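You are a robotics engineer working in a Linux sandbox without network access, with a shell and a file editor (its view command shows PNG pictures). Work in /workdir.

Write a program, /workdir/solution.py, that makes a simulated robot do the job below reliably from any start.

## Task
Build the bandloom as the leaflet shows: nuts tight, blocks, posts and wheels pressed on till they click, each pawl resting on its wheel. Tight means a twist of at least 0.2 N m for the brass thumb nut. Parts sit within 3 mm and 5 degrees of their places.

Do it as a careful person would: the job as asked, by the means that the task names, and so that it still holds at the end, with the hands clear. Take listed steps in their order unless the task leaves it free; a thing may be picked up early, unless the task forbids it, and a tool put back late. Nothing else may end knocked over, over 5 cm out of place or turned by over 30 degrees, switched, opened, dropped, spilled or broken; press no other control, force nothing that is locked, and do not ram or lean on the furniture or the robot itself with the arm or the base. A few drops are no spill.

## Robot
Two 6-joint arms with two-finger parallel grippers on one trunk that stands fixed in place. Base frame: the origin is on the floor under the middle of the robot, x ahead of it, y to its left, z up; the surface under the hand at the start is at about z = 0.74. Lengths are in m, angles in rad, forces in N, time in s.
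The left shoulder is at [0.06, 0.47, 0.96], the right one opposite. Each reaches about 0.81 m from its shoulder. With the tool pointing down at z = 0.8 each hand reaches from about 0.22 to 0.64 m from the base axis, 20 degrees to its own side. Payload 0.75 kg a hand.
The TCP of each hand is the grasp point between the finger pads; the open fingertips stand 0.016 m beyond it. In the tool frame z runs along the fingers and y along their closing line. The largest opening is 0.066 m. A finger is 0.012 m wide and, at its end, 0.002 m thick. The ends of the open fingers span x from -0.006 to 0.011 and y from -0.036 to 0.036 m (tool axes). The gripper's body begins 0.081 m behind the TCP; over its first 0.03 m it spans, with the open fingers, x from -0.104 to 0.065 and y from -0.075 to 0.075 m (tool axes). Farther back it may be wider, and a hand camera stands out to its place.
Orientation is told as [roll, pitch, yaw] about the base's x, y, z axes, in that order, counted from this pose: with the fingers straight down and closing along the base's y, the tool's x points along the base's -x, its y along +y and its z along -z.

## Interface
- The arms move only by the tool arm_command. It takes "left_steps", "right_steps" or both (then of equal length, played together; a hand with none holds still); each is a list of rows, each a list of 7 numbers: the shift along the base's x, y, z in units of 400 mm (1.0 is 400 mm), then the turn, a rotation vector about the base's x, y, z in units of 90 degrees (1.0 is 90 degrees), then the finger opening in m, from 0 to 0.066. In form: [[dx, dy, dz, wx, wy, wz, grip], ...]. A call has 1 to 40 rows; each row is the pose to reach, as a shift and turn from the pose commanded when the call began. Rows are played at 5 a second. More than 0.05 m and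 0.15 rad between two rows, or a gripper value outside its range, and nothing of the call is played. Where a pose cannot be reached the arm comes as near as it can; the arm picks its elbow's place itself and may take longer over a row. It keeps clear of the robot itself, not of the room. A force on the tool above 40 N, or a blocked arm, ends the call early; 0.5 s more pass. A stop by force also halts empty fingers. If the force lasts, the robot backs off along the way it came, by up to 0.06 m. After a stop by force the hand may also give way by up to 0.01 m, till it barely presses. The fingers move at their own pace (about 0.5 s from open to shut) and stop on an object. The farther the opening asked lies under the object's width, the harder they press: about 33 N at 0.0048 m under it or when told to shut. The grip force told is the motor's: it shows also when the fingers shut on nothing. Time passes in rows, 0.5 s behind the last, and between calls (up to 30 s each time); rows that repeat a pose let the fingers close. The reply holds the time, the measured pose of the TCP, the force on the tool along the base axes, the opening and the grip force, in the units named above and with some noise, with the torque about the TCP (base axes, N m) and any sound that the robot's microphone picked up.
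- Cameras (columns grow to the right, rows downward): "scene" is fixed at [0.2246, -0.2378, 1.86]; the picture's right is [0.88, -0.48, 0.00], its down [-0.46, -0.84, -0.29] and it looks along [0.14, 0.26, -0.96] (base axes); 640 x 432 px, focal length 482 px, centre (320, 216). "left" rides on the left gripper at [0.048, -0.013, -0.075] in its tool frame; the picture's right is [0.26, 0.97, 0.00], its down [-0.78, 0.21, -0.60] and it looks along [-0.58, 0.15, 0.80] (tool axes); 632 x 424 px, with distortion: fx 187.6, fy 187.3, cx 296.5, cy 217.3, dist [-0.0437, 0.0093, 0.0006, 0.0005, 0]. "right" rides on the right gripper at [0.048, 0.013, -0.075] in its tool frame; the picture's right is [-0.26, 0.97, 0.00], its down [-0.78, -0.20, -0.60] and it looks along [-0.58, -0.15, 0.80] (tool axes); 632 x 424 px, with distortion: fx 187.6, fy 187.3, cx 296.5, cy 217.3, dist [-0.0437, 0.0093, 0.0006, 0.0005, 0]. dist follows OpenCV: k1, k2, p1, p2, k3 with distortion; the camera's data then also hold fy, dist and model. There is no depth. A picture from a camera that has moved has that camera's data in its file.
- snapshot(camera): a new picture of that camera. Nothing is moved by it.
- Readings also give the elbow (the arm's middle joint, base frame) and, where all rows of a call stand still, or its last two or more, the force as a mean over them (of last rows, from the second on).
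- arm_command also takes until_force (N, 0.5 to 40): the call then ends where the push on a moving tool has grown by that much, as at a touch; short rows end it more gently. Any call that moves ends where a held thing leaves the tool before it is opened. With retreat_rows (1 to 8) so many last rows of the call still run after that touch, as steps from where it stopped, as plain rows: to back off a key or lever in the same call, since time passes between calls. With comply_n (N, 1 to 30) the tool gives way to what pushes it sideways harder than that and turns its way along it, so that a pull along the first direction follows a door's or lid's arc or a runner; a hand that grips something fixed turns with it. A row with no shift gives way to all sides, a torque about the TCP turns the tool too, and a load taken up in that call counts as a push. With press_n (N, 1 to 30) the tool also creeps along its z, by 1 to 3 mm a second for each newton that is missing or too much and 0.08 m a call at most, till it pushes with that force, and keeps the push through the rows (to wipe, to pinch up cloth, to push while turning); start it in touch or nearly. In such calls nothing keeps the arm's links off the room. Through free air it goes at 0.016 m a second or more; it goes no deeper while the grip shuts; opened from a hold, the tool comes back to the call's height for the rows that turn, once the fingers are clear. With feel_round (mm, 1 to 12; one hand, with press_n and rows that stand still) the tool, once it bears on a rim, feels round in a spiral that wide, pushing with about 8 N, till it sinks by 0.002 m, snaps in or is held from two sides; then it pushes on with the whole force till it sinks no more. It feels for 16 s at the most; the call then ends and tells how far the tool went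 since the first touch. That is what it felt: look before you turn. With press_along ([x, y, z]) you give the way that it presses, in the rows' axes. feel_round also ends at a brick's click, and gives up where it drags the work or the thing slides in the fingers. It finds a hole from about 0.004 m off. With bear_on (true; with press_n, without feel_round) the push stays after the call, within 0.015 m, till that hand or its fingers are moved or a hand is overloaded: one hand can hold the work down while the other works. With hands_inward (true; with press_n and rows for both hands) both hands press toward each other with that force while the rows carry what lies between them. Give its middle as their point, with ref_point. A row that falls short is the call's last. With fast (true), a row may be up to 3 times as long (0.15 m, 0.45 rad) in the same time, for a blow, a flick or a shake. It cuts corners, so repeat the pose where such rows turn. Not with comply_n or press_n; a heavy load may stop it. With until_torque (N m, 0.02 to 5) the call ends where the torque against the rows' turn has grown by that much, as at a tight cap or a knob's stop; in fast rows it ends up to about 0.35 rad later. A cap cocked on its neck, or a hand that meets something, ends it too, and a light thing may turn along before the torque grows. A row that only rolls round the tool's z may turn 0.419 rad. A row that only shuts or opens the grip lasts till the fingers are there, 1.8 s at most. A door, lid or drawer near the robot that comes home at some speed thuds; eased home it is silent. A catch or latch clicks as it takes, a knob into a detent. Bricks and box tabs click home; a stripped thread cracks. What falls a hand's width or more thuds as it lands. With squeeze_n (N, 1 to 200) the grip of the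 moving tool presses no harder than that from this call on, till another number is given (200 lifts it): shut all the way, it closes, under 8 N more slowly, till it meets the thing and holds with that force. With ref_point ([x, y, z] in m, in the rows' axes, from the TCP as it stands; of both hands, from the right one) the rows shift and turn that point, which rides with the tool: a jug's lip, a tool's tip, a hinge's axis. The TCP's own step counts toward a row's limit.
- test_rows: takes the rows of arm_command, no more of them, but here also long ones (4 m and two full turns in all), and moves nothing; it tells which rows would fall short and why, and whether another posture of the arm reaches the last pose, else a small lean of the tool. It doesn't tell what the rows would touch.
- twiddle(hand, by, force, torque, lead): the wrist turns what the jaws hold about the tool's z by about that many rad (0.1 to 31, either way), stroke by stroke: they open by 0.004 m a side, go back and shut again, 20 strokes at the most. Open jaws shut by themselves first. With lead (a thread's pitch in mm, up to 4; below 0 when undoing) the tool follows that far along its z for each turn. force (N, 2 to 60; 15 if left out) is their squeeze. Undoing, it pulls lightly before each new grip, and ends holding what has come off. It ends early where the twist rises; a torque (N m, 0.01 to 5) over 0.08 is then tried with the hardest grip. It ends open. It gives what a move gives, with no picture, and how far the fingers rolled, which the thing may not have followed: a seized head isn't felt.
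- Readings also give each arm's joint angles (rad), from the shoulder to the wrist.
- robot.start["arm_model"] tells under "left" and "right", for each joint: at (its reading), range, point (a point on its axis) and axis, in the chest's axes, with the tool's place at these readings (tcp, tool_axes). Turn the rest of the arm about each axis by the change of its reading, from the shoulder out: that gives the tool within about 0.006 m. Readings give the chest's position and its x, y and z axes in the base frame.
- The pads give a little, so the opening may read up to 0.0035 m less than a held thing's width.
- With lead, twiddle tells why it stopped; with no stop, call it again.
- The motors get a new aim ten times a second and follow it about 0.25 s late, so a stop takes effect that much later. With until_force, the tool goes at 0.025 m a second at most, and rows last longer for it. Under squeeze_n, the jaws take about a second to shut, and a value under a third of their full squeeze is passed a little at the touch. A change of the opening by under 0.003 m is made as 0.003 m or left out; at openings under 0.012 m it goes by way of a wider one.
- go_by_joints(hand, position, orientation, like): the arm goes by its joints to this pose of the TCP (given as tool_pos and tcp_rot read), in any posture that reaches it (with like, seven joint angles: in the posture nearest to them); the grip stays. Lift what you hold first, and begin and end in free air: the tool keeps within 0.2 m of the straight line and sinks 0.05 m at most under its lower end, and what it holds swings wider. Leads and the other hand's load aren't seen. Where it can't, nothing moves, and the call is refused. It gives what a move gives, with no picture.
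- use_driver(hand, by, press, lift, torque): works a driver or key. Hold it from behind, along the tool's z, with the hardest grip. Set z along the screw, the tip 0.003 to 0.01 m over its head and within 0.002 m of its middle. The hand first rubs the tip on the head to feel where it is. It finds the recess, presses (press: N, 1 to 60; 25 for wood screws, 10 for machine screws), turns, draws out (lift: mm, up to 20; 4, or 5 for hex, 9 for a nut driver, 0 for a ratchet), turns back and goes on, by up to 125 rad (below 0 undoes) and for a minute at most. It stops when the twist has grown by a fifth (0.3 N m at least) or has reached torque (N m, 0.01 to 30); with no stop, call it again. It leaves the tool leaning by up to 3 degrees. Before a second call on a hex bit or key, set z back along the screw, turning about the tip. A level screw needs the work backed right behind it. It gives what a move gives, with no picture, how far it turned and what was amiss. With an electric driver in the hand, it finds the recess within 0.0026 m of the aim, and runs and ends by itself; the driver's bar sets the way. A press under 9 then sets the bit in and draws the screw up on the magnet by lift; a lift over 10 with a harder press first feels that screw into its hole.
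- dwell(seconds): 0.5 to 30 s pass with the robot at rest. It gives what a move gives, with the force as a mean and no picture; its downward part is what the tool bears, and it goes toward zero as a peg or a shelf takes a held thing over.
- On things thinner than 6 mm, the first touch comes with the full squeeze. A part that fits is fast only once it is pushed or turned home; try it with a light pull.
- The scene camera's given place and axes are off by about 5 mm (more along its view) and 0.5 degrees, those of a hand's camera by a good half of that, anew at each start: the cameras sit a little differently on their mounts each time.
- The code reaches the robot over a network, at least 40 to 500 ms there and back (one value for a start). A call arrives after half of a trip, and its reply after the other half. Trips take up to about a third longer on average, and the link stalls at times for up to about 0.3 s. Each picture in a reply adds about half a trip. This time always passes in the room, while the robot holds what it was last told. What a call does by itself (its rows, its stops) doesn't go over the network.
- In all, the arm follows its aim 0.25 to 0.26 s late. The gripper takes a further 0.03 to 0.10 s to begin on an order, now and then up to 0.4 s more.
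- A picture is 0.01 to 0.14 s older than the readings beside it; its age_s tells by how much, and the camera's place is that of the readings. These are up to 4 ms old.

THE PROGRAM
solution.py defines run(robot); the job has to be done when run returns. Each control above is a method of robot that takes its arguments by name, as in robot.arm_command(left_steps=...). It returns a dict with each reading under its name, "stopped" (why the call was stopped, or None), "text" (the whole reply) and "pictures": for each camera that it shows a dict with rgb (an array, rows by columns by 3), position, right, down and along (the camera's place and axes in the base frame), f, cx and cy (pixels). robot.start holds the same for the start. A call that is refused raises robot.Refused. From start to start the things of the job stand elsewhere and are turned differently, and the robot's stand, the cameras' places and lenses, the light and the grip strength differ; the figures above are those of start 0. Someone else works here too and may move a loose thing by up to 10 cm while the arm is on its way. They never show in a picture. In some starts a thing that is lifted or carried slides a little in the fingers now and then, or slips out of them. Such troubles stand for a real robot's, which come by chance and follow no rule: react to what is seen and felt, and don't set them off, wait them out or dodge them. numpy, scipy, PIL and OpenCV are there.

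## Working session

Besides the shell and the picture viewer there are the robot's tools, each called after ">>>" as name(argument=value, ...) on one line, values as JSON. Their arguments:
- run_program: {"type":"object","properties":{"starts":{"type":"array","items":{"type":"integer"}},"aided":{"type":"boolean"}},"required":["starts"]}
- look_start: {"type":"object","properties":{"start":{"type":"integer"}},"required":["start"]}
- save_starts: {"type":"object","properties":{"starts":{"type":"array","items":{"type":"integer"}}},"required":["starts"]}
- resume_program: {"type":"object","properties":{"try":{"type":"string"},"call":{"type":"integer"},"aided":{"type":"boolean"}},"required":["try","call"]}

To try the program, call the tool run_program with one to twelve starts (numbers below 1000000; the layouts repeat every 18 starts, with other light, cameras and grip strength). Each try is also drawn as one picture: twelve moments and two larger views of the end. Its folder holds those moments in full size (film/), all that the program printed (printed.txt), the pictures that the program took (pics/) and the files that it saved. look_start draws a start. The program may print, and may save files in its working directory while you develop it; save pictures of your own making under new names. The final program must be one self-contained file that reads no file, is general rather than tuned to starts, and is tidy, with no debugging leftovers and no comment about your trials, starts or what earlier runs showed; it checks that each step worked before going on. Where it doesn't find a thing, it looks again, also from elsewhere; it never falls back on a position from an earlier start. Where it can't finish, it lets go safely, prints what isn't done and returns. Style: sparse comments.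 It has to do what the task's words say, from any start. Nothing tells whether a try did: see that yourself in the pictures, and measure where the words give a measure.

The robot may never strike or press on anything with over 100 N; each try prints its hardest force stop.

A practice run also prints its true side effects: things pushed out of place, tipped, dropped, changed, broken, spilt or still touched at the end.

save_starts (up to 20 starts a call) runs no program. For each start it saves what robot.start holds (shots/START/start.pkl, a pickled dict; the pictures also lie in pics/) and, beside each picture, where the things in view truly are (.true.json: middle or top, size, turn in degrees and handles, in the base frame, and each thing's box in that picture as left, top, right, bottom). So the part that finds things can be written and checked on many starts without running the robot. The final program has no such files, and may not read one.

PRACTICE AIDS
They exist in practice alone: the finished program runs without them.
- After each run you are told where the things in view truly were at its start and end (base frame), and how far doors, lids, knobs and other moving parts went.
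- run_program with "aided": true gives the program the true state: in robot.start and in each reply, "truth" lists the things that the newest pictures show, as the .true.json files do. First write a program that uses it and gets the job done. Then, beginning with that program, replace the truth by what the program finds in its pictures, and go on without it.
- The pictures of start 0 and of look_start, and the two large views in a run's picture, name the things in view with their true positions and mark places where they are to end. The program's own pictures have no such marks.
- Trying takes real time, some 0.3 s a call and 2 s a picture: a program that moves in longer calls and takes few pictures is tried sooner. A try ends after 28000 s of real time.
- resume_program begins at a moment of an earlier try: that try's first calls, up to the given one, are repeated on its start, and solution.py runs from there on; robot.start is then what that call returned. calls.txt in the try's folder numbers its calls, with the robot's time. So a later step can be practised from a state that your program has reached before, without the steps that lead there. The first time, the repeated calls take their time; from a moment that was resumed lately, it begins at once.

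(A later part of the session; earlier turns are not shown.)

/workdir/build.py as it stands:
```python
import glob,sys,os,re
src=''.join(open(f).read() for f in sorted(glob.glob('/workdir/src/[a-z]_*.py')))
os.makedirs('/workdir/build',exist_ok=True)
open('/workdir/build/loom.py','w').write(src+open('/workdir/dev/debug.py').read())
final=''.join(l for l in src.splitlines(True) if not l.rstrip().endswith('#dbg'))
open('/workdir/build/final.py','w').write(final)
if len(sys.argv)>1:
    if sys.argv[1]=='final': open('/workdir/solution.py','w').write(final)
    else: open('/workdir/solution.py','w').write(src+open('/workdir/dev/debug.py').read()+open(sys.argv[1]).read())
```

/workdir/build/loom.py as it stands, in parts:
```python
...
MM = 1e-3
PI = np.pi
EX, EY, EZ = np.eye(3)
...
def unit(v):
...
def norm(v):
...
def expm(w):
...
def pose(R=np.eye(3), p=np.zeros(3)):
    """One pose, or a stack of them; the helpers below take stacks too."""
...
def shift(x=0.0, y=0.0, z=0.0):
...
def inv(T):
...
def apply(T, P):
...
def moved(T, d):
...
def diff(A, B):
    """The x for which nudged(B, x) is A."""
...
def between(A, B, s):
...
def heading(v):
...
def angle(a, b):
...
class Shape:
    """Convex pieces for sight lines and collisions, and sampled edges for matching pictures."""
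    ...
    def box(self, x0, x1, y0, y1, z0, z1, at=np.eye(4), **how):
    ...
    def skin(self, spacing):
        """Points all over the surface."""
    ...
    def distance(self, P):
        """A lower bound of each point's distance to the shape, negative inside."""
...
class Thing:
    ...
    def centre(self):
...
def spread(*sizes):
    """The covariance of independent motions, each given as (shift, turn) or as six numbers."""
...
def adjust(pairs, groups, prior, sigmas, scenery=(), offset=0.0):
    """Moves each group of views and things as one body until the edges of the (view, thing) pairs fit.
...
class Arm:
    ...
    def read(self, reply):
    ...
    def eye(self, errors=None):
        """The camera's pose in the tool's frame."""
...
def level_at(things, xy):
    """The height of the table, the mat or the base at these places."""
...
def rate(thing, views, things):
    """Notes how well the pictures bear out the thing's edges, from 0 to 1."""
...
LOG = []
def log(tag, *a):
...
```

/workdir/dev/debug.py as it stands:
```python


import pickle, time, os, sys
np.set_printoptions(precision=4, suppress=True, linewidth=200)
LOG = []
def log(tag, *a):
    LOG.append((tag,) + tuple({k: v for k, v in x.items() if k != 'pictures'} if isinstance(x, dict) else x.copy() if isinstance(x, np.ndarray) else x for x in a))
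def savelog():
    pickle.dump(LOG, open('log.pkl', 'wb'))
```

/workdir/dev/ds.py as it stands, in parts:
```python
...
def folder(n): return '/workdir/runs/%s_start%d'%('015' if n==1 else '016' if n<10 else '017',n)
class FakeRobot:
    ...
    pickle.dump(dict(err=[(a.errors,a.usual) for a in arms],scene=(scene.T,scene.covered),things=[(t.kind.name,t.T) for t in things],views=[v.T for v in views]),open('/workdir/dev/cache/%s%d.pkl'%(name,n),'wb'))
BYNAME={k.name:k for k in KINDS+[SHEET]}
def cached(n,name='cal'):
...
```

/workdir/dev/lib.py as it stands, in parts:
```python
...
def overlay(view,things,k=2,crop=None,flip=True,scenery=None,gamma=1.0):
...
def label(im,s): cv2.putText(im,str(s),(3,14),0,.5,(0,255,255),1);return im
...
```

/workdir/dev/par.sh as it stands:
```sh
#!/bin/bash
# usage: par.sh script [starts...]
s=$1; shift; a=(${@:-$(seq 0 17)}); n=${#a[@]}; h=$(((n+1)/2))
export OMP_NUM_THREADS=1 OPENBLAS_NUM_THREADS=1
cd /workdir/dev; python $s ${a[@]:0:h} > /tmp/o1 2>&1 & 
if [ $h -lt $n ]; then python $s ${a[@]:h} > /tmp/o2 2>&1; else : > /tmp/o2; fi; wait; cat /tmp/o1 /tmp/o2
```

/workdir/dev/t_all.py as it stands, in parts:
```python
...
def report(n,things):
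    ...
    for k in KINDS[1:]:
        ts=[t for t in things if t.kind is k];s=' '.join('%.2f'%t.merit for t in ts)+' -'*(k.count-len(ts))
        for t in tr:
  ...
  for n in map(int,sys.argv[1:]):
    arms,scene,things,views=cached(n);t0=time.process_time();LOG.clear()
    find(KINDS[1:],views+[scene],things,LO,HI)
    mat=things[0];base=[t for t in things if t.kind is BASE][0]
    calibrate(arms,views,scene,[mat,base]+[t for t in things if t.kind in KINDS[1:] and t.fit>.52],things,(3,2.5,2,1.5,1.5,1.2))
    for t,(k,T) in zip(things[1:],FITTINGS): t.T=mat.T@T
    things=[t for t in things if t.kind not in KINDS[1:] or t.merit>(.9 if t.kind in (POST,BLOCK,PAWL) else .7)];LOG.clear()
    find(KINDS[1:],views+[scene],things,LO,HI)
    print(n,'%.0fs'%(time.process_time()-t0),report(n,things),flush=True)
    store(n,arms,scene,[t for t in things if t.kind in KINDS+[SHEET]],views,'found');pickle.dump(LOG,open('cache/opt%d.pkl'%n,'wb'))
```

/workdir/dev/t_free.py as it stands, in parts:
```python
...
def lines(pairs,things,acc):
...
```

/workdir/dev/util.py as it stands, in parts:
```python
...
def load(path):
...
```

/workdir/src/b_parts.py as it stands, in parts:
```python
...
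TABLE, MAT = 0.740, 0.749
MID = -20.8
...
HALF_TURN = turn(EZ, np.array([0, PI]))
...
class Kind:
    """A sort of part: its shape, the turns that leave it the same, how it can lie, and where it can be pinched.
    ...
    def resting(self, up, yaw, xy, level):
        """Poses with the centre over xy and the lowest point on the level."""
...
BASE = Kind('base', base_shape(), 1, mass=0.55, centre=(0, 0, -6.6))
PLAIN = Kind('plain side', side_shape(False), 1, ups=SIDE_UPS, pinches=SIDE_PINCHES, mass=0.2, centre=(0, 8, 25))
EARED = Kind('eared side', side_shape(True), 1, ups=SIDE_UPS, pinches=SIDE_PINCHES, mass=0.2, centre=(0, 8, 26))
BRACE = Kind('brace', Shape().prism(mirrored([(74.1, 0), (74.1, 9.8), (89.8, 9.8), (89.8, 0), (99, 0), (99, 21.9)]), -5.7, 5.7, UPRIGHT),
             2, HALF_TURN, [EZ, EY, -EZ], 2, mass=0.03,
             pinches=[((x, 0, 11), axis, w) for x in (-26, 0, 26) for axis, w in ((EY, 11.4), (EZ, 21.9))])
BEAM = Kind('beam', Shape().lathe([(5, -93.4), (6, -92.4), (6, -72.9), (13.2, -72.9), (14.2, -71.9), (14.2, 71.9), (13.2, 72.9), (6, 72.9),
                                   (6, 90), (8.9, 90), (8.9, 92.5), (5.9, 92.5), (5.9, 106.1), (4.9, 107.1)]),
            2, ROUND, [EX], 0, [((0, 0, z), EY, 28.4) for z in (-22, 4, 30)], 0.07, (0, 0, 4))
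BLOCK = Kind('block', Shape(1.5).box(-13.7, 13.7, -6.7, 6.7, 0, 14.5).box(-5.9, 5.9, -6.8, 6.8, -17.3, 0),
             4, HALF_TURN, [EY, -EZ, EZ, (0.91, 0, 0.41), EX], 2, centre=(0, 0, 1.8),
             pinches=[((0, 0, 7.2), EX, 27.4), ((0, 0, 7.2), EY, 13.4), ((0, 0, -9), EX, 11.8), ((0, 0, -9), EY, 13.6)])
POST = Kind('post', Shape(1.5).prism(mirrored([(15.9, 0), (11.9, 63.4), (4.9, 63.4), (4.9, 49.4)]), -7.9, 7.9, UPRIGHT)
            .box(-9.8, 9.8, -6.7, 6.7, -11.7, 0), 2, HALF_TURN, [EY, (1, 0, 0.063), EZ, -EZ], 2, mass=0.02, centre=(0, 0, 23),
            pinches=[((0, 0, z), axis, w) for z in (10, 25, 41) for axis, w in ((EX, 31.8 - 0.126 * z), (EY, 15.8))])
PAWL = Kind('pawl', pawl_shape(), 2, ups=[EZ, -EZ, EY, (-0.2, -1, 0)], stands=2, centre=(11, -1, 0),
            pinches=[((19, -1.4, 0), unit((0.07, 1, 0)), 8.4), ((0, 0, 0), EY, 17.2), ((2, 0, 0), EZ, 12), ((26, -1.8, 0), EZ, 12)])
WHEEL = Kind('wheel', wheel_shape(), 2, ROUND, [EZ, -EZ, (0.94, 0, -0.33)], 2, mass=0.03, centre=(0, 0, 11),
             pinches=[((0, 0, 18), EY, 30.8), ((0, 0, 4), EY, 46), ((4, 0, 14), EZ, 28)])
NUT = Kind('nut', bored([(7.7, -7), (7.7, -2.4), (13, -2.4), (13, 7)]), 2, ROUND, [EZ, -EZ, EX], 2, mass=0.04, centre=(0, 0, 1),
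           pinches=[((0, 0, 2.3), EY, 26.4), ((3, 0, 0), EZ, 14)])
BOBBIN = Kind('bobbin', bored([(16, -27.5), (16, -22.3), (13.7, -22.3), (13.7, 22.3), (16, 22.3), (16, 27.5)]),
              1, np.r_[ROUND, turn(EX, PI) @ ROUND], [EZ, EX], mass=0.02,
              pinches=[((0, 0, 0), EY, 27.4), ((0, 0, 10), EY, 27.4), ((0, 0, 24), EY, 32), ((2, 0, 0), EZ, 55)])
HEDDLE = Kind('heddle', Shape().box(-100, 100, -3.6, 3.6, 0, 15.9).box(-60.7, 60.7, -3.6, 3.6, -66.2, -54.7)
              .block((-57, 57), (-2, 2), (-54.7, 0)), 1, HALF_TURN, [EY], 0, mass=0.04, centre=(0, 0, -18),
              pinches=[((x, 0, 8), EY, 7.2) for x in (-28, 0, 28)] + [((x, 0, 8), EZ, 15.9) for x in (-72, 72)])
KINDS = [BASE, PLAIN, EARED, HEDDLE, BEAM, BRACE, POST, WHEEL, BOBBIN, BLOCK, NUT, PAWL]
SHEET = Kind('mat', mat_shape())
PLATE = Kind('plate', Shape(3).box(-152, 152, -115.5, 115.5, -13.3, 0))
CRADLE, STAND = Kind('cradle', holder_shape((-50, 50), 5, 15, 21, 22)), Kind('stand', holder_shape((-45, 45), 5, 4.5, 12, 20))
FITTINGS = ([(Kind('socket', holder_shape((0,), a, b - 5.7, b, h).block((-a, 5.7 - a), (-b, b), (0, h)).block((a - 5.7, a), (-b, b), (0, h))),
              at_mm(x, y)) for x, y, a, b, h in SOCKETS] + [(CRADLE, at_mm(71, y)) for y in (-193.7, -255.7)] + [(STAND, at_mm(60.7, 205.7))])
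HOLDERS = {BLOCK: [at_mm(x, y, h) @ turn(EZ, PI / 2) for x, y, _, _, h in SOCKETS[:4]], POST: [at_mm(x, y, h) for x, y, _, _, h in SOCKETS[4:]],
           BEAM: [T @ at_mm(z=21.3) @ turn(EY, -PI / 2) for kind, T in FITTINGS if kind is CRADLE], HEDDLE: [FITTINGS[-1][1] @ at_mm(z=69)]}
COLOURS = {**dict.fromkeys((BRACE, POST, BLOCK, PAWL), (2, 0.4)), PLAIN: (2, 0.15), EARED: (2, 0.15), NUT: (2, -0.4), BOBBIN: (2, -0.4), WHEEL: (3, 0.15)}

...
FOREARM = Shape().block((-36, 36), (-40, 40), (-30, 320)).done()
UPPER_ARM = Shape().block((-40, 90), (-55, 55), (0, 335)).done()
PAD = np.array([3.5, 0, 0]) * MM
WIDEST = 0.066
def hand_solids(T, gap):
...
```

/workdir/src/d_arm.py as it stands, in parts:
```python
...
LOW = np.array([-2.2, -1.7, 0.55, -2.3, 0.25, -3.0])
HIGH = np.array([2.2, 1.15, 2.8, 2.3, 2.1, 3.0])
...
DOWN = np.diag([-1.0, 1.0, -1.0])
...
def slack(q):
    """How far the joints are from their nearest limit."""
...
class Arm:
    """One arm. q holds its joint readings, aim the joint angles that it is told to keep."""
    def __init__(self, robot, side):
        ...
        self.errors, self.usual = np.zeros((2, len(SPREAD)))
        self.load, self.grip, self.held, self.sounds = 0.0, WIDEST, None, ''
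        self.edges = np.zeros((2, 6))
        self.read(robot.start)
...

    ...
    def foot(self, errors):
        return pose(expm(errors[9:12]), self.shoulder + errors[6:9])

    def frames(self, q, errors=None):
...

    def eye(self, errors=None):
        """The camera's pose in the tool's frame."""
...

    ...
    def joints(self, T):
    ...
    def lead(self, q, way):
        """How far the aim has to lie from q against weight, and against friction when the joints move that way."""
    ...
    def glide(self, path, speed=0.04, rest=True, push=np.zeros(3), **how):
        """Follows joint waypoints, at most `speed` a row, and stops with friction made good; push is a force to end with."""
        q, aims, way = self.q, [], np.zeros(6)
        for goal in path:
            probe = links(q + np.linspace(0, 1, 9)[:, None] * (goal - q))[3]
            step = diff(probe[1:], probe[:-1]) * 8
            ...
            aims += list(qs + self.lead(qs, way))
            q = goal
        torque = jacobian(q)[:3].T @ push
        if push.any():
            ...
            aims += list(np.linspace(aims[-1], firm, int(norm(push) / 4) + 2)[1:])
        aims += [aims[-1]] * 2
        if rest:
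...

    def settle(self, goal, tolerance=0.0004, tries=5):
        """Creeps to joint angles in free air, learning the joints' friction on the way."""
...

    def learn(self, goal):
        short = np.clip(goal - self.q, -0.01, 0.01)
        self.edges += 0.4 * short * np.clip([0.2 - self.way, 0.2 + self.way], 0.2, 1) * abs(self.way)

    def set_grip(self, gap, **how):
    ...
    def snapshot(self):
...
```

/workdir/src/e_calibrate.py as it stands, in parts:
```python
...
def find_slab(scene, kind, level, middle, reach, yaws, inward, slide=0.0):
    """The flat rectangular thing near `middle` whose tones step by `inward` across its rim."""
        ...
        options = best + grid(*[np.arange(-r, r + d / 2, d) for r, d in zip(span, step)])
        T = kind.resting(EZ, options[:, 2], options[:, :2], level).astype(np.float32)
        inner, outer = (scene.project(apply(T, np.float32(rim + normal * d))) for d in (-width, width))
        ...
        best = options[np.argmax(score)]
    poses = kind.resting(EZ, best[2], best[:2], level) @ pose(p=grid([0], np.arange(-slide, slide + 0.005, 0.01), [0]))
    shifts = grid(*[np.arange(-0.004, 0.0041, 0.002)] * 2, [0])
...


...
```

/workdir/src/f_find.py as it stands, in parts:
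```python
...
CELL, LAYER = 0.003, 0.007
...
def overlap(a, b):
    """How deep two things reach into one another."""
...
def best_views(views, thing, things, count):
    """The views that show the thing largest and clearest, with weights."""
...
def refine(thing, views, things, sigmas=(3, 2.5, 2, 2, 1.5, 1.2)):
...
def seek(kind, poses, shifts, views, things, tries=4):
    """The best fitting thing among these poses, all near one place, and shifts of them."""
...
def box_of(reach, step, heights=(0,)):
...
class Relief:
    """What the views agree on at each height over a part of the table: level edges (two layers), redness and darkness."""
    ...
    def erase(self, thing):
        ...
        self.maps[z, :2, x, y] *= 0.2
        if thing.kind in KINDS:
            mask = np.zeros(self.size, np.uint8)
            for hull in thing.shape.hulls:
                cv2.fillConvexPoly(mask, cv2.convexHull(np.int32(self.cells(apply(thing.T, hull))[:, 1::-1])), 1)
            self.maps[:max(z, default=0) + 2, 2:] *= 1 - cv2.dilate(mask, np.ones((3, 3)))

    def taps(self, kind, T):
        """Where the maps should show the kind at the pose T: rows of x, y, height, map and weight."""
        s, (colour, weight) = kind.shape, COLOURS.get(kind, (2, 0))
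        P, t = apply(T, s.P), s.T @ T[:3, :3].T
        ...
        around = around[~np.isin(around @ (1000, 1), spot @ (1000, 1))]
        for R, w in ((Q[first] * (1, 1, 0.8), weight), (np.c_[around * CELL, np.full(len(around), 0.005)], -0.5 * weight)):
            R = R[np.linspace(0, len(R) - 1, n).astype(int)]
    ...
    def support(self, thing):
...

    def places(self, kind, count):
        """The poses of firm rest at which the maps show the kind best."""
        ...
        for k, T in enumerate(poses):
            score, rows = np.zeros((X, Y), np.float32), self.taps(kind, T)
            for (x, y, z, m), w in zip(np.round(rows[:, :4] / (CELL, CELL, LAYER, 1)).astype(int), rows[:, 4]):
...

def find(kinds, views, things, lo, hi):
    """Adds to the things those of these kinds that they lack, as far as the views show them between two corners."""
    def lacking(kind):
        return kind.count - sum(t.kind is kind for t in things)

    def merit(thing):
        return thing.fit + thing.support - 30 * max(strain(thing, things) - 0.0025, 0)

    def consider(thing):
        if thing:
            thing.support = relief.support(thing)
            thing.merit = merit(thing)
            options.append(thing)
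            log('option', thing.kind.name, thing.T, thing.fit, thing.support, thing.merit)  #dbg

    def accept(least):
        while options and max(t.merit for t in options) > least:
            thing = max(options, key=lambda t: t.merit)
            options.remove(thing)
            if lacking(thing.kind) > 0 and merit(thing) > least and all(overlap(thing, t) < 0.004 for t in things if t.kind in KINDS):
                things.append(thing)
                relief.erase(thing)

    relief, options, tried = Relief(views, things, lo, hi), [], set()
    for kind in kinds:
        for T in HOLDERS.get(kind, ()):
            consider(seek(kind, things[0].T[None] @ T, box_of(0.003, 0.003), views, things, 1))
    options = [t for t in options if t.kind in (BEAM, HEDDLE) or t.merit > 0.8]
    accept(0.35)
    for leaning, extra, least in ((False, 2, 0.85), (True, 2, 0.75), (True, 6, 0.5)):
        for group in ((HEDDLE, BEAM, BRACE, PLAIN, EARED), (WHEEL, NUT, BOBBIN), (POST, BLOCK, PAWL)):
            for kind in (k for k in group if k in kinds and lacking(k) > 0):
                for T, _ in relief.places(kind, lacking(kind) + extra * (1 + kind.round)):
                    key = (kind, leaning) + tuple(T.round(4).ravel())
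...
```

View /tmp/a.png

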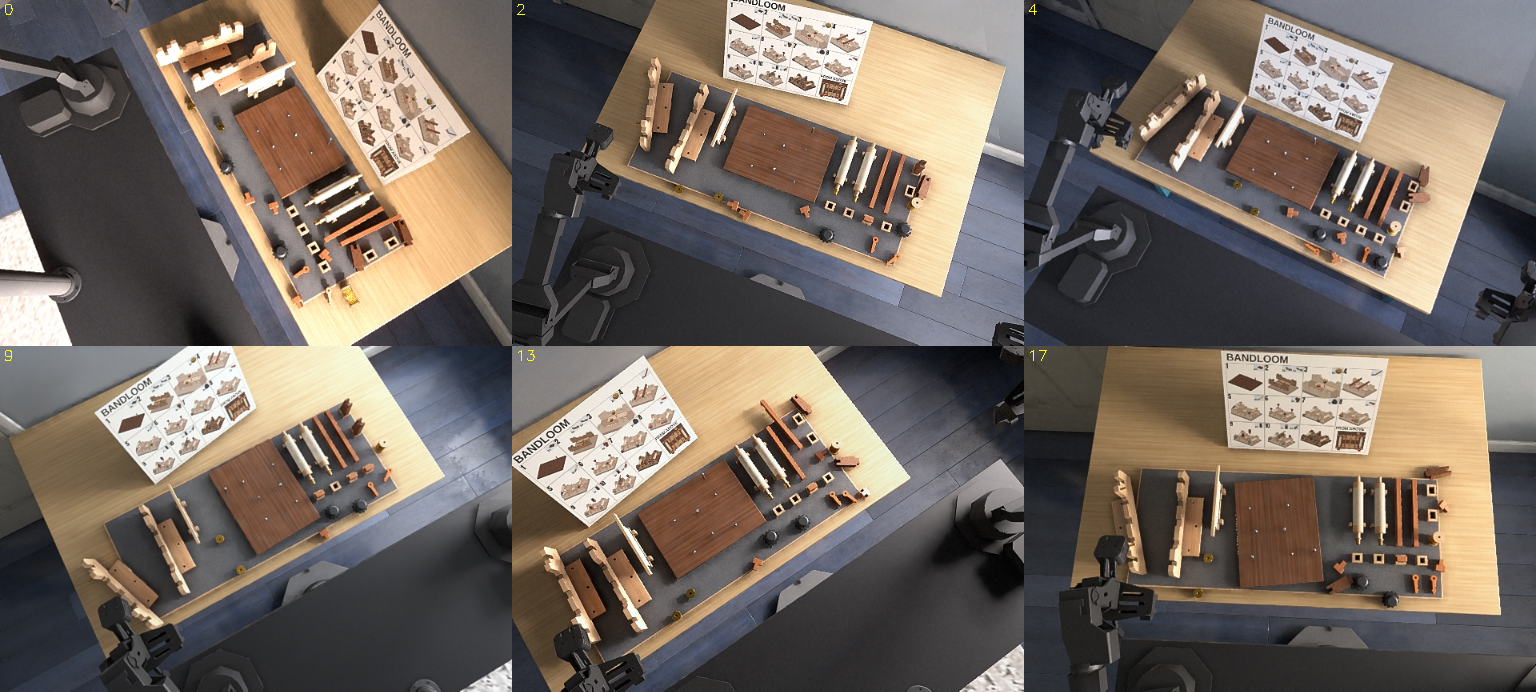

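```bash
cd /workdir; python - <<'EOF'
s=open('src/b_parts.py').read()
s=s.replace("PLATE = Kind(","LEAFLET = Kind('leaflet', Shape(4).box(-150, 150, -205, 205, -3, 0), ups=[(0.866, 0, 0.5)])\nPLATE = Kind(")
open('src/b_parts.py','w').write(s)
s=open('src/e_calibrate.py').read()
s=s.replace("kind.resting(EZ, options","kind.resting(kind.ups[0], options").replace("kind.resting(EZ, best","kind.resting(kind.ups[0], best")
open('src/e_calibrate.py','w').write(s)
EOF
python build.py; cd dev; cat > t_leaf.py <<'EOF'
from t_free import *
acc={};ims=[]
for n in range(18):
    arms,scene,things,views=cached(n,'found');mat=things[0]
    L=find_slab(scene,LEAFLET,TABLE,mat.T[:2,3]+(.3,0),(.06,.12),(-.3,.3),(-3,0,.5))
    T0=L.T.copy();f=adjust([(v,L) for v in views+[scene]],[[L]],spread((.02,.1)),(8,6,5,4,3,3,2,2,1.5),things)[2]
    lines([(v,L) for v in views+[scene]],things,acc)
    b=apply(inv(mat.T)@L.T,np.array([-.15,0,0]))
    print(n,(b*1e3).round(),'lean %.1f yaw %.1f'%(np.degrees(angle(L.T[:3,2],EZ)),np.degrees(heading(L.T[:3,0])-heading(mat.T[:3,0]))),(diff(L.T,T0)*1e3).round(),'%.2f'%(f[:,0]@f[:,1]/f[:,0].sum()))
for (k,l),a in sorted(acc.items()):
    s=LEAFLET.shape;H=a[:4].reshape(2,2);d=np.linalg.solve(H+np.eye(2)*.03*np.trace(H),a[4:6]);i=np.flatnonzero(s.line==l);m=i[len(i)//2]
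    if a[7]>500: print('  ',l,(s.P[m]*1e3).round(1).tolist(),s.N1[m].round(1).tolist(),s.N2[m].round(1).tolist(),'d %.2f %.2f fit %.2f n%d'%(*d,a[6]/a[7],a[7]))
EOF
python t_leaf.py
```

```text
0 [225. -37.  -6.] lean 59.7 yaw -2.9 [-1. -2. -0. 14.  5.  9.] 0.70
1 [256. -63.  -4.] lean 59.6 yaw 8.0 [ -2.  -3.   2.  -7.   5. -11.] 0.67
2 [235.  77.  -1.] lean 58.3 yaw 7.7 [ -3.   1.   3. -20.  27. -28.] 0.67
3 [223. -69.  -6.] lean 60.0 yaw -7.0 [ 0. -2.  1. -8.  2. -8.] 0.71
4 [207.  21.  -1.] lean 60.0 yaw 1.1 [ -5.   1.   6. -17.   1. -22.] 0.70
5 [251. 129.  -5.] lean 59.1 yaw -11.7 [ -2.  -1.   1.  -1.  17. -10.] 0.62
6 [229. -70.  -5.] lean 59.6 yaw -1.0 [-3. -1.  2. -3.  7. -4.] 0.75
7 [230.   1.  -6.] lean 59.9 yaw -7.6 [ -2.  -3.   1. -10.   3.  -9.] 0.66
8 [258.  -1.   1.] lean 59.7 yaw 3.9 [ -8.   3.   7. -22.   4. -25.] 0.70
9 [251.  48.  -5.] lean 60.4 yaw 10.6 [-3. -3.  3.  1. -7. -4.] 0.68
10 [253.  22.  -5.] lean 59.9 yaw 5.5 [ -4.  -4.   2.  -9.   0. -14.] 0.68
11 [251. 102.  -8.] lean 60.4 yaw -14.0 [ -0.  -2.  -1. -12.  -5. -12.] 0.62
12 [222. -31.  -1.] lean 58.7 yaw 6.7 [ -5.   1.   4. -19.  21. -25.] 0.68
13 [226. 102.  -3.] lean 59.5 yaw 8.5 [ -6.   3.   3. -12.   7. -18.] 0.58
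14 [243. -42.  -5.] lean 60.2 yaw -5.8 [-3. -2.  2. -6. -4. -9.] 0.66
15 [ 229. -108.   -4.] lean 59.8 yaw 8.2 [-3. -4.  2. -5.  2. -8.] 0.70
16 [233.   3.  -5.] lean 61.3 yaw 2.9 [ -5.  -2.   4.   4. -23.   6.] 0.71
17 [247. -13.  -4.] lean 59.7 yaw -0.9 [-2. -2.  2. -3.  6. -4.] 0.70
   1 [0.0, -205.0, -3.0] [0.0, -1.0, 0.0] [-0.0, -0.0, -1.0] d 0.01 -0.46 fit 0.53 n2267
   2 [150.0, 2.0, -3.0] [1.0, 0.0, 0.0] [-0.0, -0.0, -1.0] d 0.58 0.14 fit 0.80 n1009
   3 [0.0, 205.0, -3.0] [0.0, 1.0, -0.0] [-0.0, -0.0, -1.0] d 0.64 -1.09 fit 0.77 n1064
   4 [-150.0, -2.0, -3.0] [-1.0, 0.0, 0.0] [-0.0, -0.0, -1.0] d 0.17 0.10 fit 0.76 n1648
   5 [0.0, -205.0, 0.0] [0.0, -1.0, 0.0] [0.0, 0.0, 1.0] d 0.36 -0.07 fit 0.46 n4534
   6 [150.0, 2.0, 0.0] [1.0, 0.0, 0.0] [0.0, 0.0, 1.0] d 0.81 -0.83 fit 0.67 n1630
   7 [0.0, 205.0, 0.0] [0.0, 1.0, -0.0] [0.0, 0.0, 1.0] d 0.79 -0.11 fit 0.68 n3820
   8 [-150.0, -2.0, 0.0] [-1.0, 0.0, 0.0] [0.0, 0.0, 1.0] d -0.00 -0.15 fit 0.77 n12973
```

```bash
cd /workdir; python - <<'EOF'
s=open('src/b_parts.py').read()
s=s.replace("box(-150, 150, -205, 205, -3, 0)","box(-150.5, 150.5, -205.5, 205.5, -3, 0)")
open('src/b_parts.py','w').write(s)
s=open('src/f_find.py').read()
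s=s.replace("""        if thing.kind in KINDS:
            mask""","""        if thing.kind in KINDS + [LEAFLET]:
            mask""")
s=s.replace("""            self.maps[:max(z, default=0) + 2, 2:] *= 1 - cv2.dilate(mask, np.ones((3, 3)))""",
"""            self.maps[:max(z, default=0) + 2, 0 if thing.kind is LEAFLET else 2:] *= 1 - cv2.dilate(mask, np.ones((3, 3)))""")
s=s.replace("def taps(self, kind, T):","def taps(self, kind, T, tint=1):").replace("for R, w in ((Q[first] * (1, 1, 0.8), weight), (np.c_[around * CELL, np.full(len(around), 0.005)], -0.5 * weight)):","for R, w in ((Q[first] * (1, 1, 0.8), tint * weight), (np.c_[around * CELL, np.full(len(around), 0.005)], -0.5 * tint * weight)):")
s=s.replace("def places(self, kind, count):","def places(self, kind, count, tint=1):").replace("np.float32), self.taps(kind, T)","np.float32), self.taps(kind, T, tint)")
a=s.index("def find(")
s=s[:a]+'''def find(kinds, views, things, lo, hi):
    """Adds to the things those of these kinds that they lack, as far as the views show them between two corners."""
    def lacking(kind):
        return kind.count - sum(t.kind is kind for t in things)

    def judge(thing):
        clash = max(overlap(thing, t) for t in things if t.kind in KINDS) > 0.0035
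        thing.merit = thing.fit + relief.support(thing) - 30 * max(strain(thing, things) - 0.0025, 0) - clash - thing.kind.par
        log('option', thing.kind.name, thing.T, thing.fit, relief.support(thing), thing.merit)  #dbg
        return thing

    def accept(least):
        while options and max(t.merit for t in options) > least:
            thing = max(options, key=lambda t: t.merit)
            options.remove(thing)
            if lacking(thing.kind) > 0 and judge(thing).merit > least:
                things.append(thing)
                relief.erase(thing)

    relief, tried = Relief(views, things, lo, hi), set()
    options = [seek(kind, things[0].T[None] @ T, box_of(0.003, 0.003), views, things, 1) for kind in kinds for T in HOLDERS.get(kind, ())]
    options = [judge(t) for t in options if t]
    accept(0)
    for leaning, extra, tint, least in ((False, 2, 1, 0.1), (True, 2, 1, 0), (True, 5, 1, -0.1), (True, 5, 0.15, -0.3)):
        for group in ((HEDDLE, BEAM, BRACE, PLAIN, EARED), (WHEEL, NUT, BOBBIN), (POST, BLOCK, PAWL)):
            for kind in (k for k in group if k in kinds and lacking(k) > 0):
                for T, _ in relief.places(kind, lacking(kind) + extra * (1 + kind.round), tint):
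                    key = (kind, leaning) + tuple(T.round(4).ravel())
                    thing = key not in tried and seek(kind, *variants(kind, T, things, leaning), views, things, 2 + leaning)
                    tried.add(key)
                    options += [judge(thing)] if thing else []
            accept(least)
'''
s=s.replace("- thing.kind.par","- LOOKS[thing.kind][2]").replace("s, (colour, weight) = kind.shape, COLOURS.get(kind, (2, 0))","s, (colour, weight, _) = kind.shape, LOOKS[kind]")
open('src/f_find.py','w').write(s)
s=open('src/b_parts.py').read()
i=s.index("COLOURS =");j=s.index("\n",i)
s=s[:i]+'''# For each kind: the colour map that shows it, that map's weight, and the merit from which a find is beyond doubt.
LOOKS = {PLAIN: (2, 0.15, 0.65), EARED: (2, 0.15, 0.65), HEDDLE: (2, 0, 0.5), BEAM: (2, 0, 0.65), BRACE: (2, 0.4, 0.95), POST: (2, 0.4, 0.88),
         BLOCK: (2, 0.4, 0.92), PAWL: (2, 0.4, 0.92), NUT: (2, -0.4, 0.85), BOBBIN: (2, -0.4, 0.72), WHEEL: (3, 0.15, 0.63)}'''+s[j:]
open('src/b_parts.py','w').write(s)
s=open('dev/ds.py').read()
s=s.replace("KINDS+[SHEET]}","KINDS+[SHEET,LEAFLET]}");open('dev/ds.py','w').write(s)
s=open('dev/t_all.py').read()
s=s.replace("t0=time.process_time();LOG.clear()\n","t0=time.process_time();LOG.clear()\n    things.append(find_slab(scene,LEAFLET,TABLE,things[0].T[:2,3]+(.31,0),(.06,.17),(-.33,.33),(-3,0,.5)))\n")
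s=s.replace("t.merit>(.9 if t.kind in (POST,BLOCK,PAWL) else .7)]","t.merit>.05]\n    for t in things:\n        if t.kind in KINDS[1:]: refine(t,best_views(views+[scene],t,things,6)[0],things)\n    pass").replace("KINDS+[SHEET]","KINDS+[SHEET,LEAFLET]").replace("'%.2f'%t.merit","'%d'%(100*t.merit)")
open('dev/t_all.py','w').write(s)
EOF
python build.py; dev/par.sh t_all.py
```

```text
0 19s pla 12 ear 32 hed 25 bea 30 22 bra 32 32 pos 32 17 whe 19 9 bob -5 blo 32 27 18 11 nut 25 17 paw 30 0
1 19s pla 36 ear 15 hed 16 bea 30 24 bra 38 33 pos 19 18 whe 12 9 bob -28 blo 19 8 23 3 nut 26 24 paw 35 32
2 16s pla 9 ear 12 hed 6 bea 30 25 bra 39 28 pos 13 11 whe 20 14 bob 22 blo 25 22 12 5 nut 20 25 paw 36 15
3 26s pla 35 ear 20 hed 20 bea 32 22 bra 30 25 pos 30 3 whe 10 7 bob 22 blo 25 31 30 12 nut 31 6 paw 30 -25 !106
4 23s pla 26 ear 32 hed 39 bea 25 21 bra 29 24 pos 16 0 whe 11 5 bob 19 blo 29 21 2 -16 nut 37 26 paw 34 6
5 18s pla 35 ear 28 hed 27 bea 28 28 bra 37 25 pos 19 7 whe 15 11 bob 32 blo 30 29 26 22 nut 40 29 paw 36 0
6 16s pla 22 ear 12 hed 21 bea 33 29 bra 38 34 pos 17 7 whe 8 7 bob 35 blo 24 16 16 11 nut 42 34 paw 30 15
7 20s pla 38 ear 24 hed 39 bea 27 23 bra 36 31 pos 30 20 whe 14 11 bob -1 blo 37 21 4 2 nut 38 22 paw 26 2
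8 24s pla 33 ear 26 hed 33 bea 23 23 bra 28 27 pos 18 9 whe 12 8 bob 23 blo 19 18 0 -28 nut 17 17 paw 25 11
9 15s pla 38 ear 14 hed 38 bea 31 28 bra 34 29 pos 12 10 whe 11 1 bob 1 blo 20 18 15 7 nut 43 26 paw 35 11
10 15s pla 33 ear 20 hed 36 bea 32 28 bra 28 27 pos 26 13 whe 13 9 bob 34 blo 22 22 17 6 nut 40 37 paw 36 28
11 32s pla 26 ear 25 hed 35 bea 27 26 bra 29 24 pos 22 16 whe 12 12 bob 5 blo 28 27 22 -16 nut 40 12 paw 27 9
12 17s pla 26 ear 24 hed 38 bea 28 27 bra 34 27 pos 8 6 whe 16 14 bob 24 blo 26 24 23 20 nut 37 -2 paw 31 23
13 16s pla 29 ear 30 hed 20 bea 28 28 bra 30 22 pos 24 5 whe 13 12 bob 7 blo 18 22 7 -6 nut 31 23 paw 22 20
14 20s pla 27 ear 20 hed 33 bea 27 25 bra 41 29 pos 13 22 whe 15 14 bob 6 blo 17 25 11 1 nut 42 28 paw 27 14
15 22s pla 34 ear 27 hed 29 bea 30 29 bra 33 32 pos 19 4 whe 14 8 bob 23 blo 16 14 0 -9 nut 18 12 paw 29 29
16 30s pla 28 ear  - !9000 hed 30 bea 29 28 bra 34 30 pos 9 7 whe 6 8 bob 6 blo 29 29 20 17 nut 39 22 paw 30 26
17 15s pla 29 ear 17 hed 34 bea 27 21 bra 37 31 pos 5 5 whe 21 9 bob 21 blo 21 31 12 3 nut 39 17 paw 37 33
```

```bash
cd /workdir
ls runs | tr '\n' ' '; tail -3 runs/016_start0/calls.txt | cut -c1-200; ls runs/016_start0; cd dev; python - <<'EOF'
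from t_all import *
arms,scene,things,views=cached(0,'found')
for t in things:
    if t.kind in KINDS: print(t.kind.name,t.centre.round(3),'x',t.T[:3,0].round(2),'z',t.T[:3,2].round(2))
print(things[0].T[:3,3],arms[0].errors[:6],arms[1].errors[:6])
EOF
```

```text
002_start1 003_start0 004_start0 005_start0 006_start0 007_start0 007_start1 007_start2 007_start3 007_start4 007_start5 008_start0 009_start0 010_start0 011_start0 012_start0 013_start0 014_start0 015_start1 016_start0 016_start2 016_start3 016_start4 016_start5 016_start6 016_start7 016_start8 016_start9 017_start10 017_start11 017_start12 017_start13 017_start14 017_start15 017_start16 017_start17 52 136.5 s arm_command
53 136.6 s snapshot
54 143.2 s arm_command
calls.txt
data.pkl
film
film.png
log.pkl
pics
printed.txt
solution.py
base [0.529 0.086 0.756] x [-0.01 -1.    0.  ] z [0. 0. 1.]
beam [ 0.559 -0.117  0.77 ] x [-0.    0.1   0.99] z [-1.    0.01 -0.  ]
heddle [0.556 0.284 0.799] x [ 1.   -0.01  0.  ] z [-0.  0.  1.]
beam [ 0.558 -0.179  0.77 ] x [-0.   -0.03  1.  ] z [-1.    0.01 -0.  ]
brace [ 0.589 -0.272  0.759] x [-1.    0.08  0.  ] z [0.01 0.   1.  ]
brace [ 0.555 -0.233  0.759] x [ 1.   -0.01  0.  ] z [-0.   -0.02  1.  ]
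eared side [0.435 0.505 0.774] x [-0.99  0.12 -0.  ] z [-0.  0.  1.]
plain side [0.497 0.38  0.773] x [-1.    0.01 -0.  ] z [-0.  0.  1.]
nut [0.36  0.229 0.756] x [ 0.95 -0.22  0.2 ] z [-0.14  0.24  0.96]
wheel [ 0.33  -0.197  0.758] x [ 1.    0.02 -0.04] z [ 0.04 -0.02  1.  ]
nut [0.312 0.342 0.748] x [0.96 0.04 0.29] z [-0.29 -0.04  0.96]
post [ 0.512 -0.321  0.756] x [-0.95  0.33 -0.01] z [0.33 0.95 0.  ]
block [ 0.379 -0.076  0.755] x [-0.98  0.19 -0.02] z [ 0.19  0.98 -0.02]
pawl [ 0.358 -0.275  0.754] x [-1.    0.06 -0.  ] z [ 0. -0. -1.]
block [ 0.437 -0.268  0.755] x [-0.96 -0.26  0.  ] z [-0.26  0.96  0.  ]
block [ 0.326 -0.019  0.755] x [ 0.99 -0.14  0.  ] z [-0.14 -0.99  0.01]
post [ 0.671 -0.329  0.754] x [-0.9   0.29  0.32] z [ 0.27  0.96 -0.1 ]
block [ 0.305 -0.337  0.751] x [-0.9  -0.01 -0.43] z [-0.  1. -0.]
wheel [0.313 0.102 0.756] x [0.98 0.04 0.18] z [-0.18 -0.06  0.98]
pawl [ 0.39  -0.363  0.752] x [-0.25 -0.94 -0.24] z [ 0.01 -0.25  0.97]
bobbin [ 0.439 -0.396  0.752] x [-0.1   0.01  0.99] z [-0.03 -1.    0.01]
[0.4933 0.0774 0.7483] [ 0.0053  0.0183  0.0017 -0.0492 -0.0083  0.005 ] [-0.0068 -0.0074  0.0013 -0.0054  0.0435 -0.003 ]
```

```bash
cd /workdir; python - <<'EOF'
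s=open('src/d_arm.py').read()
s=s.replace("""        self.load, self.grip, self.held, self.sounds = 0.0, WIDEST, None, ''
""","""        self.load, self.grip, self.held, self.hold, self.bias = 0.0, WIDEST, None, None, np.eye(4)
""")
s=s.replace("return pose(expm(errors[9:12]), self.shoulder + errors[6:9])","return self.bias @ pose(expm(errors[9:12]), self.shoulder + errors[6:9])")
s=s.replace("""    def eye(self, errors=None):""","""    def solids(self, q=None):
        upper, fore, _, tool = self.frames(self.q if q is None else q)
        held = [(self.held.shape, tool @ self.hold)] if self.held else []
        return held + hand_solids(tool, self.gap) + [(FOREARM, fore), (UPPER_ARM, upper)]

    def eye(self, errors=None):""")
s=s.replace("""            q = goal
        torque""","""            aims.append(aims[-1])
            q = goal
        torque""").replace("aims += [aims[-1]] * 2","aims += [aims[-1]] * (1 + push.any())")
s=s.replace("""        for goal in path:
            probe""","""        for goal, speed in zip(path, np.broadcast_to(speed, len(path))):
            probe""")
s=s.replace("tolerance=0.0004, tries=5","tolerance=0.0008, tries=3").replace("self.edges += 0.4 *","self.edges += 0.2 *")
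open('src/d_arm.py','w').write(s)
EOF
cat > src/g_room.py <<'EOF'


# ---------------------------------------------------------------- room to move

def surface(shape):
    return shape.skin(0.003 if shape.radius < 0.17 else 0.006 if shape.radius < 0.21 else 0.012)


def gap_to(shape, T, P, cap):
    """The least distance from the shape to the points, if it is under the cap."""
    P = (P - T[:3, 3]) @ T[:3, :3]
    P = P[((P > shape.lo - cap) & (P < shape.hi + cap)).all(1)]
    return min(cap, float(shape.distance(P).min())) if len(P) else cap


class Room:
    """The table, the things on it and any other solids, as obstacles."""

    def __init__(self, things, solids=()):
        self.things = things
        self.clouds = [apply(T, surface(shape)).astype(np.float32) for shape, T in [t.solid for t in things if t.kind is not SHEET] + list(solids)]
        self.lo, self.hi = (np.array([f(P, 0) for P in self.clouds]) for f in (np.min, np.max))

    def clearance(self, solids, cap=0.02):
        for shape, T in solids:
            P = apply(T, shape.corners)
            lo, hi = P.min(0) - cap, P.max(0) + cap
            if lo[2] < TABLE + 0.03:
                cap = min(cap, (P[:, 2] - level_at(self.things, P)).min())
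            for i in np.flatnonzero(((self.lo < hi) & (self.hi > lo)).all(1)):
                if cap > 0:
                    cap = gap_to(shape, T.astype(np.float32), self.clouds[i], cap)
        return cap


def lowest(solids):
    return min(apply(T, shape.corners)[:, 2].min() for shape, T in solids)


def raised(arm, q, height):
    """Joint angles near q with the hand and what it holds at least so high."""
    T = arm.tool(q)
    rise = max(0.0, height - lowest(arm.solids(q)))
    inward = unit((arm.shoulder - T[:3, 3]) * (1, 1, 0))
    options = arm.joints(moved(T, rise * EZ + np.arange(12)[:, None] * 0.01 * inward))
    options = options[(slack(options) > 0) & (abs(options - q).max(1) < 1.2)]
    return options[0] if len(options) else q - EXTRA_LIFT * rise


EXTRA_LIFT = np.array([0, 2.2, 0, 0, 0, 0])


def route(arm, goal, room, margin=0.015):
    """Joint waypoints to the goal that keep clear of the room, or None."""
    def clear(a, b):
        move = abs(b - a) @ (0.6, 0.6, 0.5, 0.15, 0.25, 0.15)
        for s in np.random.default_rng(0).permutation(np.linspace(0, 1, int(move / 0.02) + 2)):
            q = a + s * (b - a)
            solids = arm.solids(q)
            need = min([margin] + [c + 0.25 * norm(arm.tool(q)[:3, 3] - p) for c, p in ends])
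            if room.clearance(solids[:-1], need) < need or (arm.held and apply(solids[0][1], arm.held.kind.centre)[0] < edge):
                return False
        return True

    ends = [(0.7 * room.clearance(arm.solids(q)[:-1]) - 0.001, arm.tool(q)[:3, 3]) for q in (arm.q, goal)]
    edge = min([room.things[0].T[0, 3] - 0.19] + [p[0] - 0.04 for _, p in ends])
    rng = np.random.default_rng(1)
    for attempt in range(60):
        height = (0, 0.8, 0.84, 0.88, 0.92)[attempt] if attempt < 5 else rng.uniform(0.8, 0.96)
        a, b = (raised(arm, q, height) for q in (arm.q, goal))
        middle = [raised(arm, (a + (b - a) * s + rng.normal(0, 0.005 * attempt * (attempt > 4), 6)).clip(LOW, HIGH), height) for s in (0.33, 0.67)]
        path = [arm.q, a] + middle * (attempt > 0) + [b, goal]
        if all(clear(u, v) for u, v in zip(path, path[1:])):
            while len(path) > 2:
                cut = next((i for i in range(1, len(path) - 1) if norm(path[i] - path[i - 1]) < 1e-6 or clear(path[i - 1], path[i + 1])), None)
                if cut is None:
                    break
                del path[cut]
            return path[1:]
    return None
EOF
python build.py; cat > dev/xlib.py <<'EOF'
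sys.path.insert(0,'/workdir/dev')
def restore(robot,n,name='found'):
    import ds
    d=pickle.load(open(ds.folder(n)+'/data.pkl','rb'));c=pickle.load(open('/workdir/dev/cache/%s%d.pkl'%(name,n),'rb'))
    arms=[Arm(ds.FakeRobot(d['start']),s) for s in ('left','right')]
    for a,(e,u) in zip(arms,c['err']):
        a.errors,a.usual,a.robot=e,u,robot;a.read(robot.start);a.aim=a.q+a.lead(a.q,0)
    by={k.name:k for k in KINDS+[SHEET,LEAFLET]}
    things=[Thing(by[k],T) for k,T in c['things']];things[1:1]=[Thing(k,things[0].T@T,True) for k,T in FITTINGS]
    return arms,things
def travel(arm,T,things,**how):
    arm.bias=np.eye(4);q=arm.joints(T);assert slack(q)>0,('unreachable',q)
    path=route(arm,q,Room([t for t in things if t is not arm.held]));assert path is not None
    arm.glide(path,**how)
def line(arm,T,speed=.008,**how):
    return arm.glide(list(arm.joints(between(arm.tool(),T,np.array([.5,1])))),speed,**how)
SHOTS=[]
def look(arm,things,free=(),name=None):
    v=arm.snapshot();T0=v.T
    if arm.held: arm.held.T=arm.tool()@arm.hold;arm.held.in_hand=True
    near=[t for t in things if t is not arm.held and (t.kind in (SHEET,BASE) or (t.kind in KINDS and norm(t.centre-v.T[:3,3])<.12+t.shape.radius))]
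    adjust([(v,t) for t in near],[[v]]+[[t] for t in free],spread((.0015,.006),*[(.002,.03)]*len(free)),(3,2.5,2,1.5,1.2,1),things)
    arm.bias=v.T@inv(T0)@arm.bias
    if arm.held:
        h=arm.held;h.T=arm.tool()@arm.hold
        adjust([(v,h)],[[h]],spread((.002,.05)),(6,5,4,3,2,1.5,1.2,1),things);print('   slip',(diff(inv(arm.tool())@h.T,arm.hold)*1e3).round(1),'fit %.2f'%rate(h,[v],things));arm.hold=inv(arm.tool())@h.T
    import lib
    SHOTS.append(lib.label(lib.overlay(v,near+[arm.held]*bool(arm.held),1.5,(110,60,480,370),scenery=things,gamma=.8),name or len(SHOTS)))
    cv2.imwrite('look%02d.png'%len(SHOTS),SHOTS[-1])
    return v
def sound(arm): return [l for l in arm.text.splitlines() if 'sound' in l.lower() or 'click' in l.lower()]
def tilted(yaw,tilt): return expm(EZ*yaw)@expm(EY*tilt)@DOWN
EOF
cat > dev/x_e1.py <<'EOF'
exec(open('/workdir/dev/xlib.py').read())
def run(robot):
    (L,R),things=restore(robot,0)
    base=next(t for t in things if t.kind is BASE)
    for x,z in ((.25,.80),(.2,.80),(.15,.8),(.15,.86),(.1,.8),(.1,.86)):
        T=pose(DOWN,(x,.2,z));d=diff(T,L.tool())/np.r_[[.4]*3,[PI/2]*3]
        print(x,z,robot.test_rows(left_steps=[list(d)+[.066]])['text'][:230].replace('\n',' '))
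    # grip depth on the plain side's wall
    side=next(t for t in things if t.kind is PLAIN)
    G=side.T@pose(DOWN,np.array([26,0,49.8])*MM)
    G=max(G@HALF_TURN,key=lambda T:slack(L.joints(T)));G=G@pose(p=-PAD)
    travel(L,G@shift(z=-.045),things,grip=.025);look(L,things,[side])
    G=side.T@pose(DOWN,np.array([26,0,49.8])*MM);G=max(G@HALF_TURN,key=lambda T:slack(L.joints(T)));G=G@pose(p=-PAD)
    for d in (-.013,-.008,0,.008,.016,.026):
        line(L,G@shift(z=d));L.set_grip(0);g=L.gap,L.squeeze;look(L,things,[side]);print('tip depth %.0f'%(1e3*(d+.016)),g,(diff(L.tool(),G)*1e3).round(1));L.set_grip(.025)
    line(L,G@shift(z=-.06))
    # drag the base by the near stud
    stud=lambda:moved(pose(DOWN,apply(base.T,np.array([0,MID-40,20.8])*MM))@pose(p=-PAD),EZ*.003)
    travel(L,moved(stud(),EZ*.03),things,grip=.02);look(L,things,[base]);T=stud();line(L,T);L.set_grip(0);print('stud',L.gap,L.force)
    for k in range(1,5):
        line(L,moved(T,np.array([-.016,.005,0])*k),.004,rest=False);print(k,(diff(L.tool(),T)*1e3).round(1),L.force,L.stopped,sound(L))
    L.set_grip(.02);line(L,moved(L.tool(),EZ*.05));look(L,things)
    print(L.text)
EOF
python build.py dev/x_e1.py
```

```text
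(no output)
```

>>> resume_program(try="016_start0", call=54)

```text
start 0: the program ran to its end; ended at 205 s after 44 calls; force stops 0; side effects: none; picture: runs/018_start0/film.png
truly, at the start (base frame, m): band loom base middle [0.53, 0.092, 0.779], turned -90.0 degrees; eared loom side middle [0.431, 0.501, 0.793], turned 174.0 degrees; plain loom side middle [0.495, 0.367, 0.786], turned 180.0 degrees; notched brace middle [0.559, -0.226, 0.76], turned 0.0 degrees; round warp beam middle [0.558, -0.109, 0.771], turned -90.0 degrees; notched brace middle [0.593, -0.264, 0.76], turned -4.0 degrees; round warp beam middle [0.558, -0.171, 0.771], turned -90.0 degrees; orange pawl middle [0.357, -0.269, 0.755], turned 180.0 degrees; orange pawl middle [0.394, -0.363, 0.752], turned -107.0 degrees; white rigid heddle middle [0.555, 0.289, 0.794], turned -90.0 degrees; yellow weft bobbin middle [0.444, -0.389, 0.755], turned 178.0 degrees; brass thumb nut middle [0.359, 0.233, 0.756], turned 171.0 degrees; brass thumb nut middle [0.311, 0.344, 0.749], turned 175.0 degrees; black ratchet wheel middle [0.313, 0.107, 0.762], turned 105.0 degrees; black ratchet wheel middle [0.334, -0.192, 0.763], turned -144.0 degrees; bearing block middle [0.38, -0.073, 0.756], turned 170.0 degrees
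truly, at the end (base frame, m): band loom base middle [0.473, 0.111, 0.779], turned -97.0 degrees; eared loom side middle [0.431, 0.501, 0.793], turned 174.0 degrees; plain loom side middle [0.495, 0.367, 0.786], turned 180.0 degrees; notched brace middle [0.558, -0.226, 0.76], turned 0.0 degrees; round warp beam middle [0.558, -0.109, 0.771], turned -90.0 degrees; notched brace middle [0.593, -0.264, 0.76], turned -4.0 degrees; round warp beam middle [0.558, -0.171, 0.771], turned -90.0 degrees; orange pawl middle [0.357, -0.269, 0.755], turned 180.0 degrees; orange pawl middle [0.394, -0.363, 0.752], turned -107.0 degrees; white rigid heddle middle [0.555, 0.289, 0.794], turned -90.0 degrees; yellow weft bobbin middle [0.444, -0.389, 0.755], turned 178.0 degrees; brass thumb nut middle [0.358, 0.233, 0.756], turned 171.0 degrees; brass thumb nut middle [0.311, 0.344, 0.749], turned 175.0 degrees; black ratchet wheel middle [0.313, 0.107, 0.762], turned 105.0 degrees; black ratchet wheel middle [0.334, -0.192, 0.763], turned -144.0 degrees; bearing block middle [0.38, -0.073, 0.756], turned 170.0 degrees
0.25 0.8 every row is in reach
0.2 0.8 every row is in reach
0.15 0.8 left hand would fall short: row 1 (row 1: the arm would meet the robot's body; short by 0.077 m and 0.0 rad; no clear posture reaches the last pose from here)
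0.15 0.86 every row is in reach
0.1 0.8 left hand would fall short: row 1 (row 1: the arm would meet the robot's body; short by 0.079 m and 0.0 rad; no clear posture reaches the last pose from here)
0.1 0.86 every row is in reach
tip depth 3 (0.0137, 33.0) [-1.2 -1.  10.5 -2.2 -1.8  3. ]
tip depth 8 (0.0137, 32.9) [ 1.1 -1.   8.6 -4.2 -9.6  5.4]
tip depth 16 (0.0137, 33.1) [-2.   0.1 -2.5 -1.5  3.6  4.8]
tip depth 24 (0.0137, 33.3) [-0.3  0.2 -9.8  1.4  0.5  1.1]
tip depth 32 (0.0137, 33.1) [  0.7  -0.4 -17.2  -2.1  -1.1   3.5]
tip depth 42 (0.0137, 32.8) [  1.7  -0.6 -23.4  -4.2  -9.4  -3.4]
stud 0.0053 [ 2.9 -1.2 -0.7]
1 [-10.8   9.1  -1.9  -9.4  -9.8  12.6] [10.  -6.5 -1.6] None []
2 [-25.   15.7  -1.8  -2.7 -12.8  17.3] [ 9.1 -5.9 -0.8] None []
3 [-39.3  20.8  -1.8  -7.1 -11.9  21.4] [ 8.3 -5.5 -0.4] None []
4 [-56.1  25.7  -1.8  -7.8  -8.6  21. ] [ 8.3 -5.5 -0.4] None []
clock: 204.8
left_tool_pos: [0.4086, 0.1106, 0.8349]
left_tcp_rot: [0.028, -0.032, -0.021]
left_contact_force: [2.3, -2.8, 0.1]
left_ft_torque: [0.02, 0.06, 0.02]
left_finger_gap: 0.0198
left_grasp_force: 0.0
left_joint angles: [0.817, 0.649, 0.0, 1.363, -0.045, 1.127, 0.817]
left_elbow: [0.2171, 0.3029, 1.163]
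right_tool_pos: [0.2506, -0.5009, 1.1019]
right_tcp_rot: [0.0, -0.002, -0.002]
right_contact_force: [0.1, -0.2, -0.1]
right_ft_torque: [-0.04, -0.06, -0.02]
right_finger_gap: 0.0657
right_grasp_force: 0.0
right_joint angles: [-0.162, -0.538, 0.0, 1.929, 0.002, 1.749, -0.161]
right_elbow: [-0.0411, -0.4531, 1.2479]
left joints allow a turn about the tool's z of: [3.84, -2.094]
chest position: [-0.0002, -0.0, 0.9601]
chest axes: [[1.0, 0.0, 0.0], [0.0, 1.0, 0.0], [0.0, 0.0, 1.0]]
```

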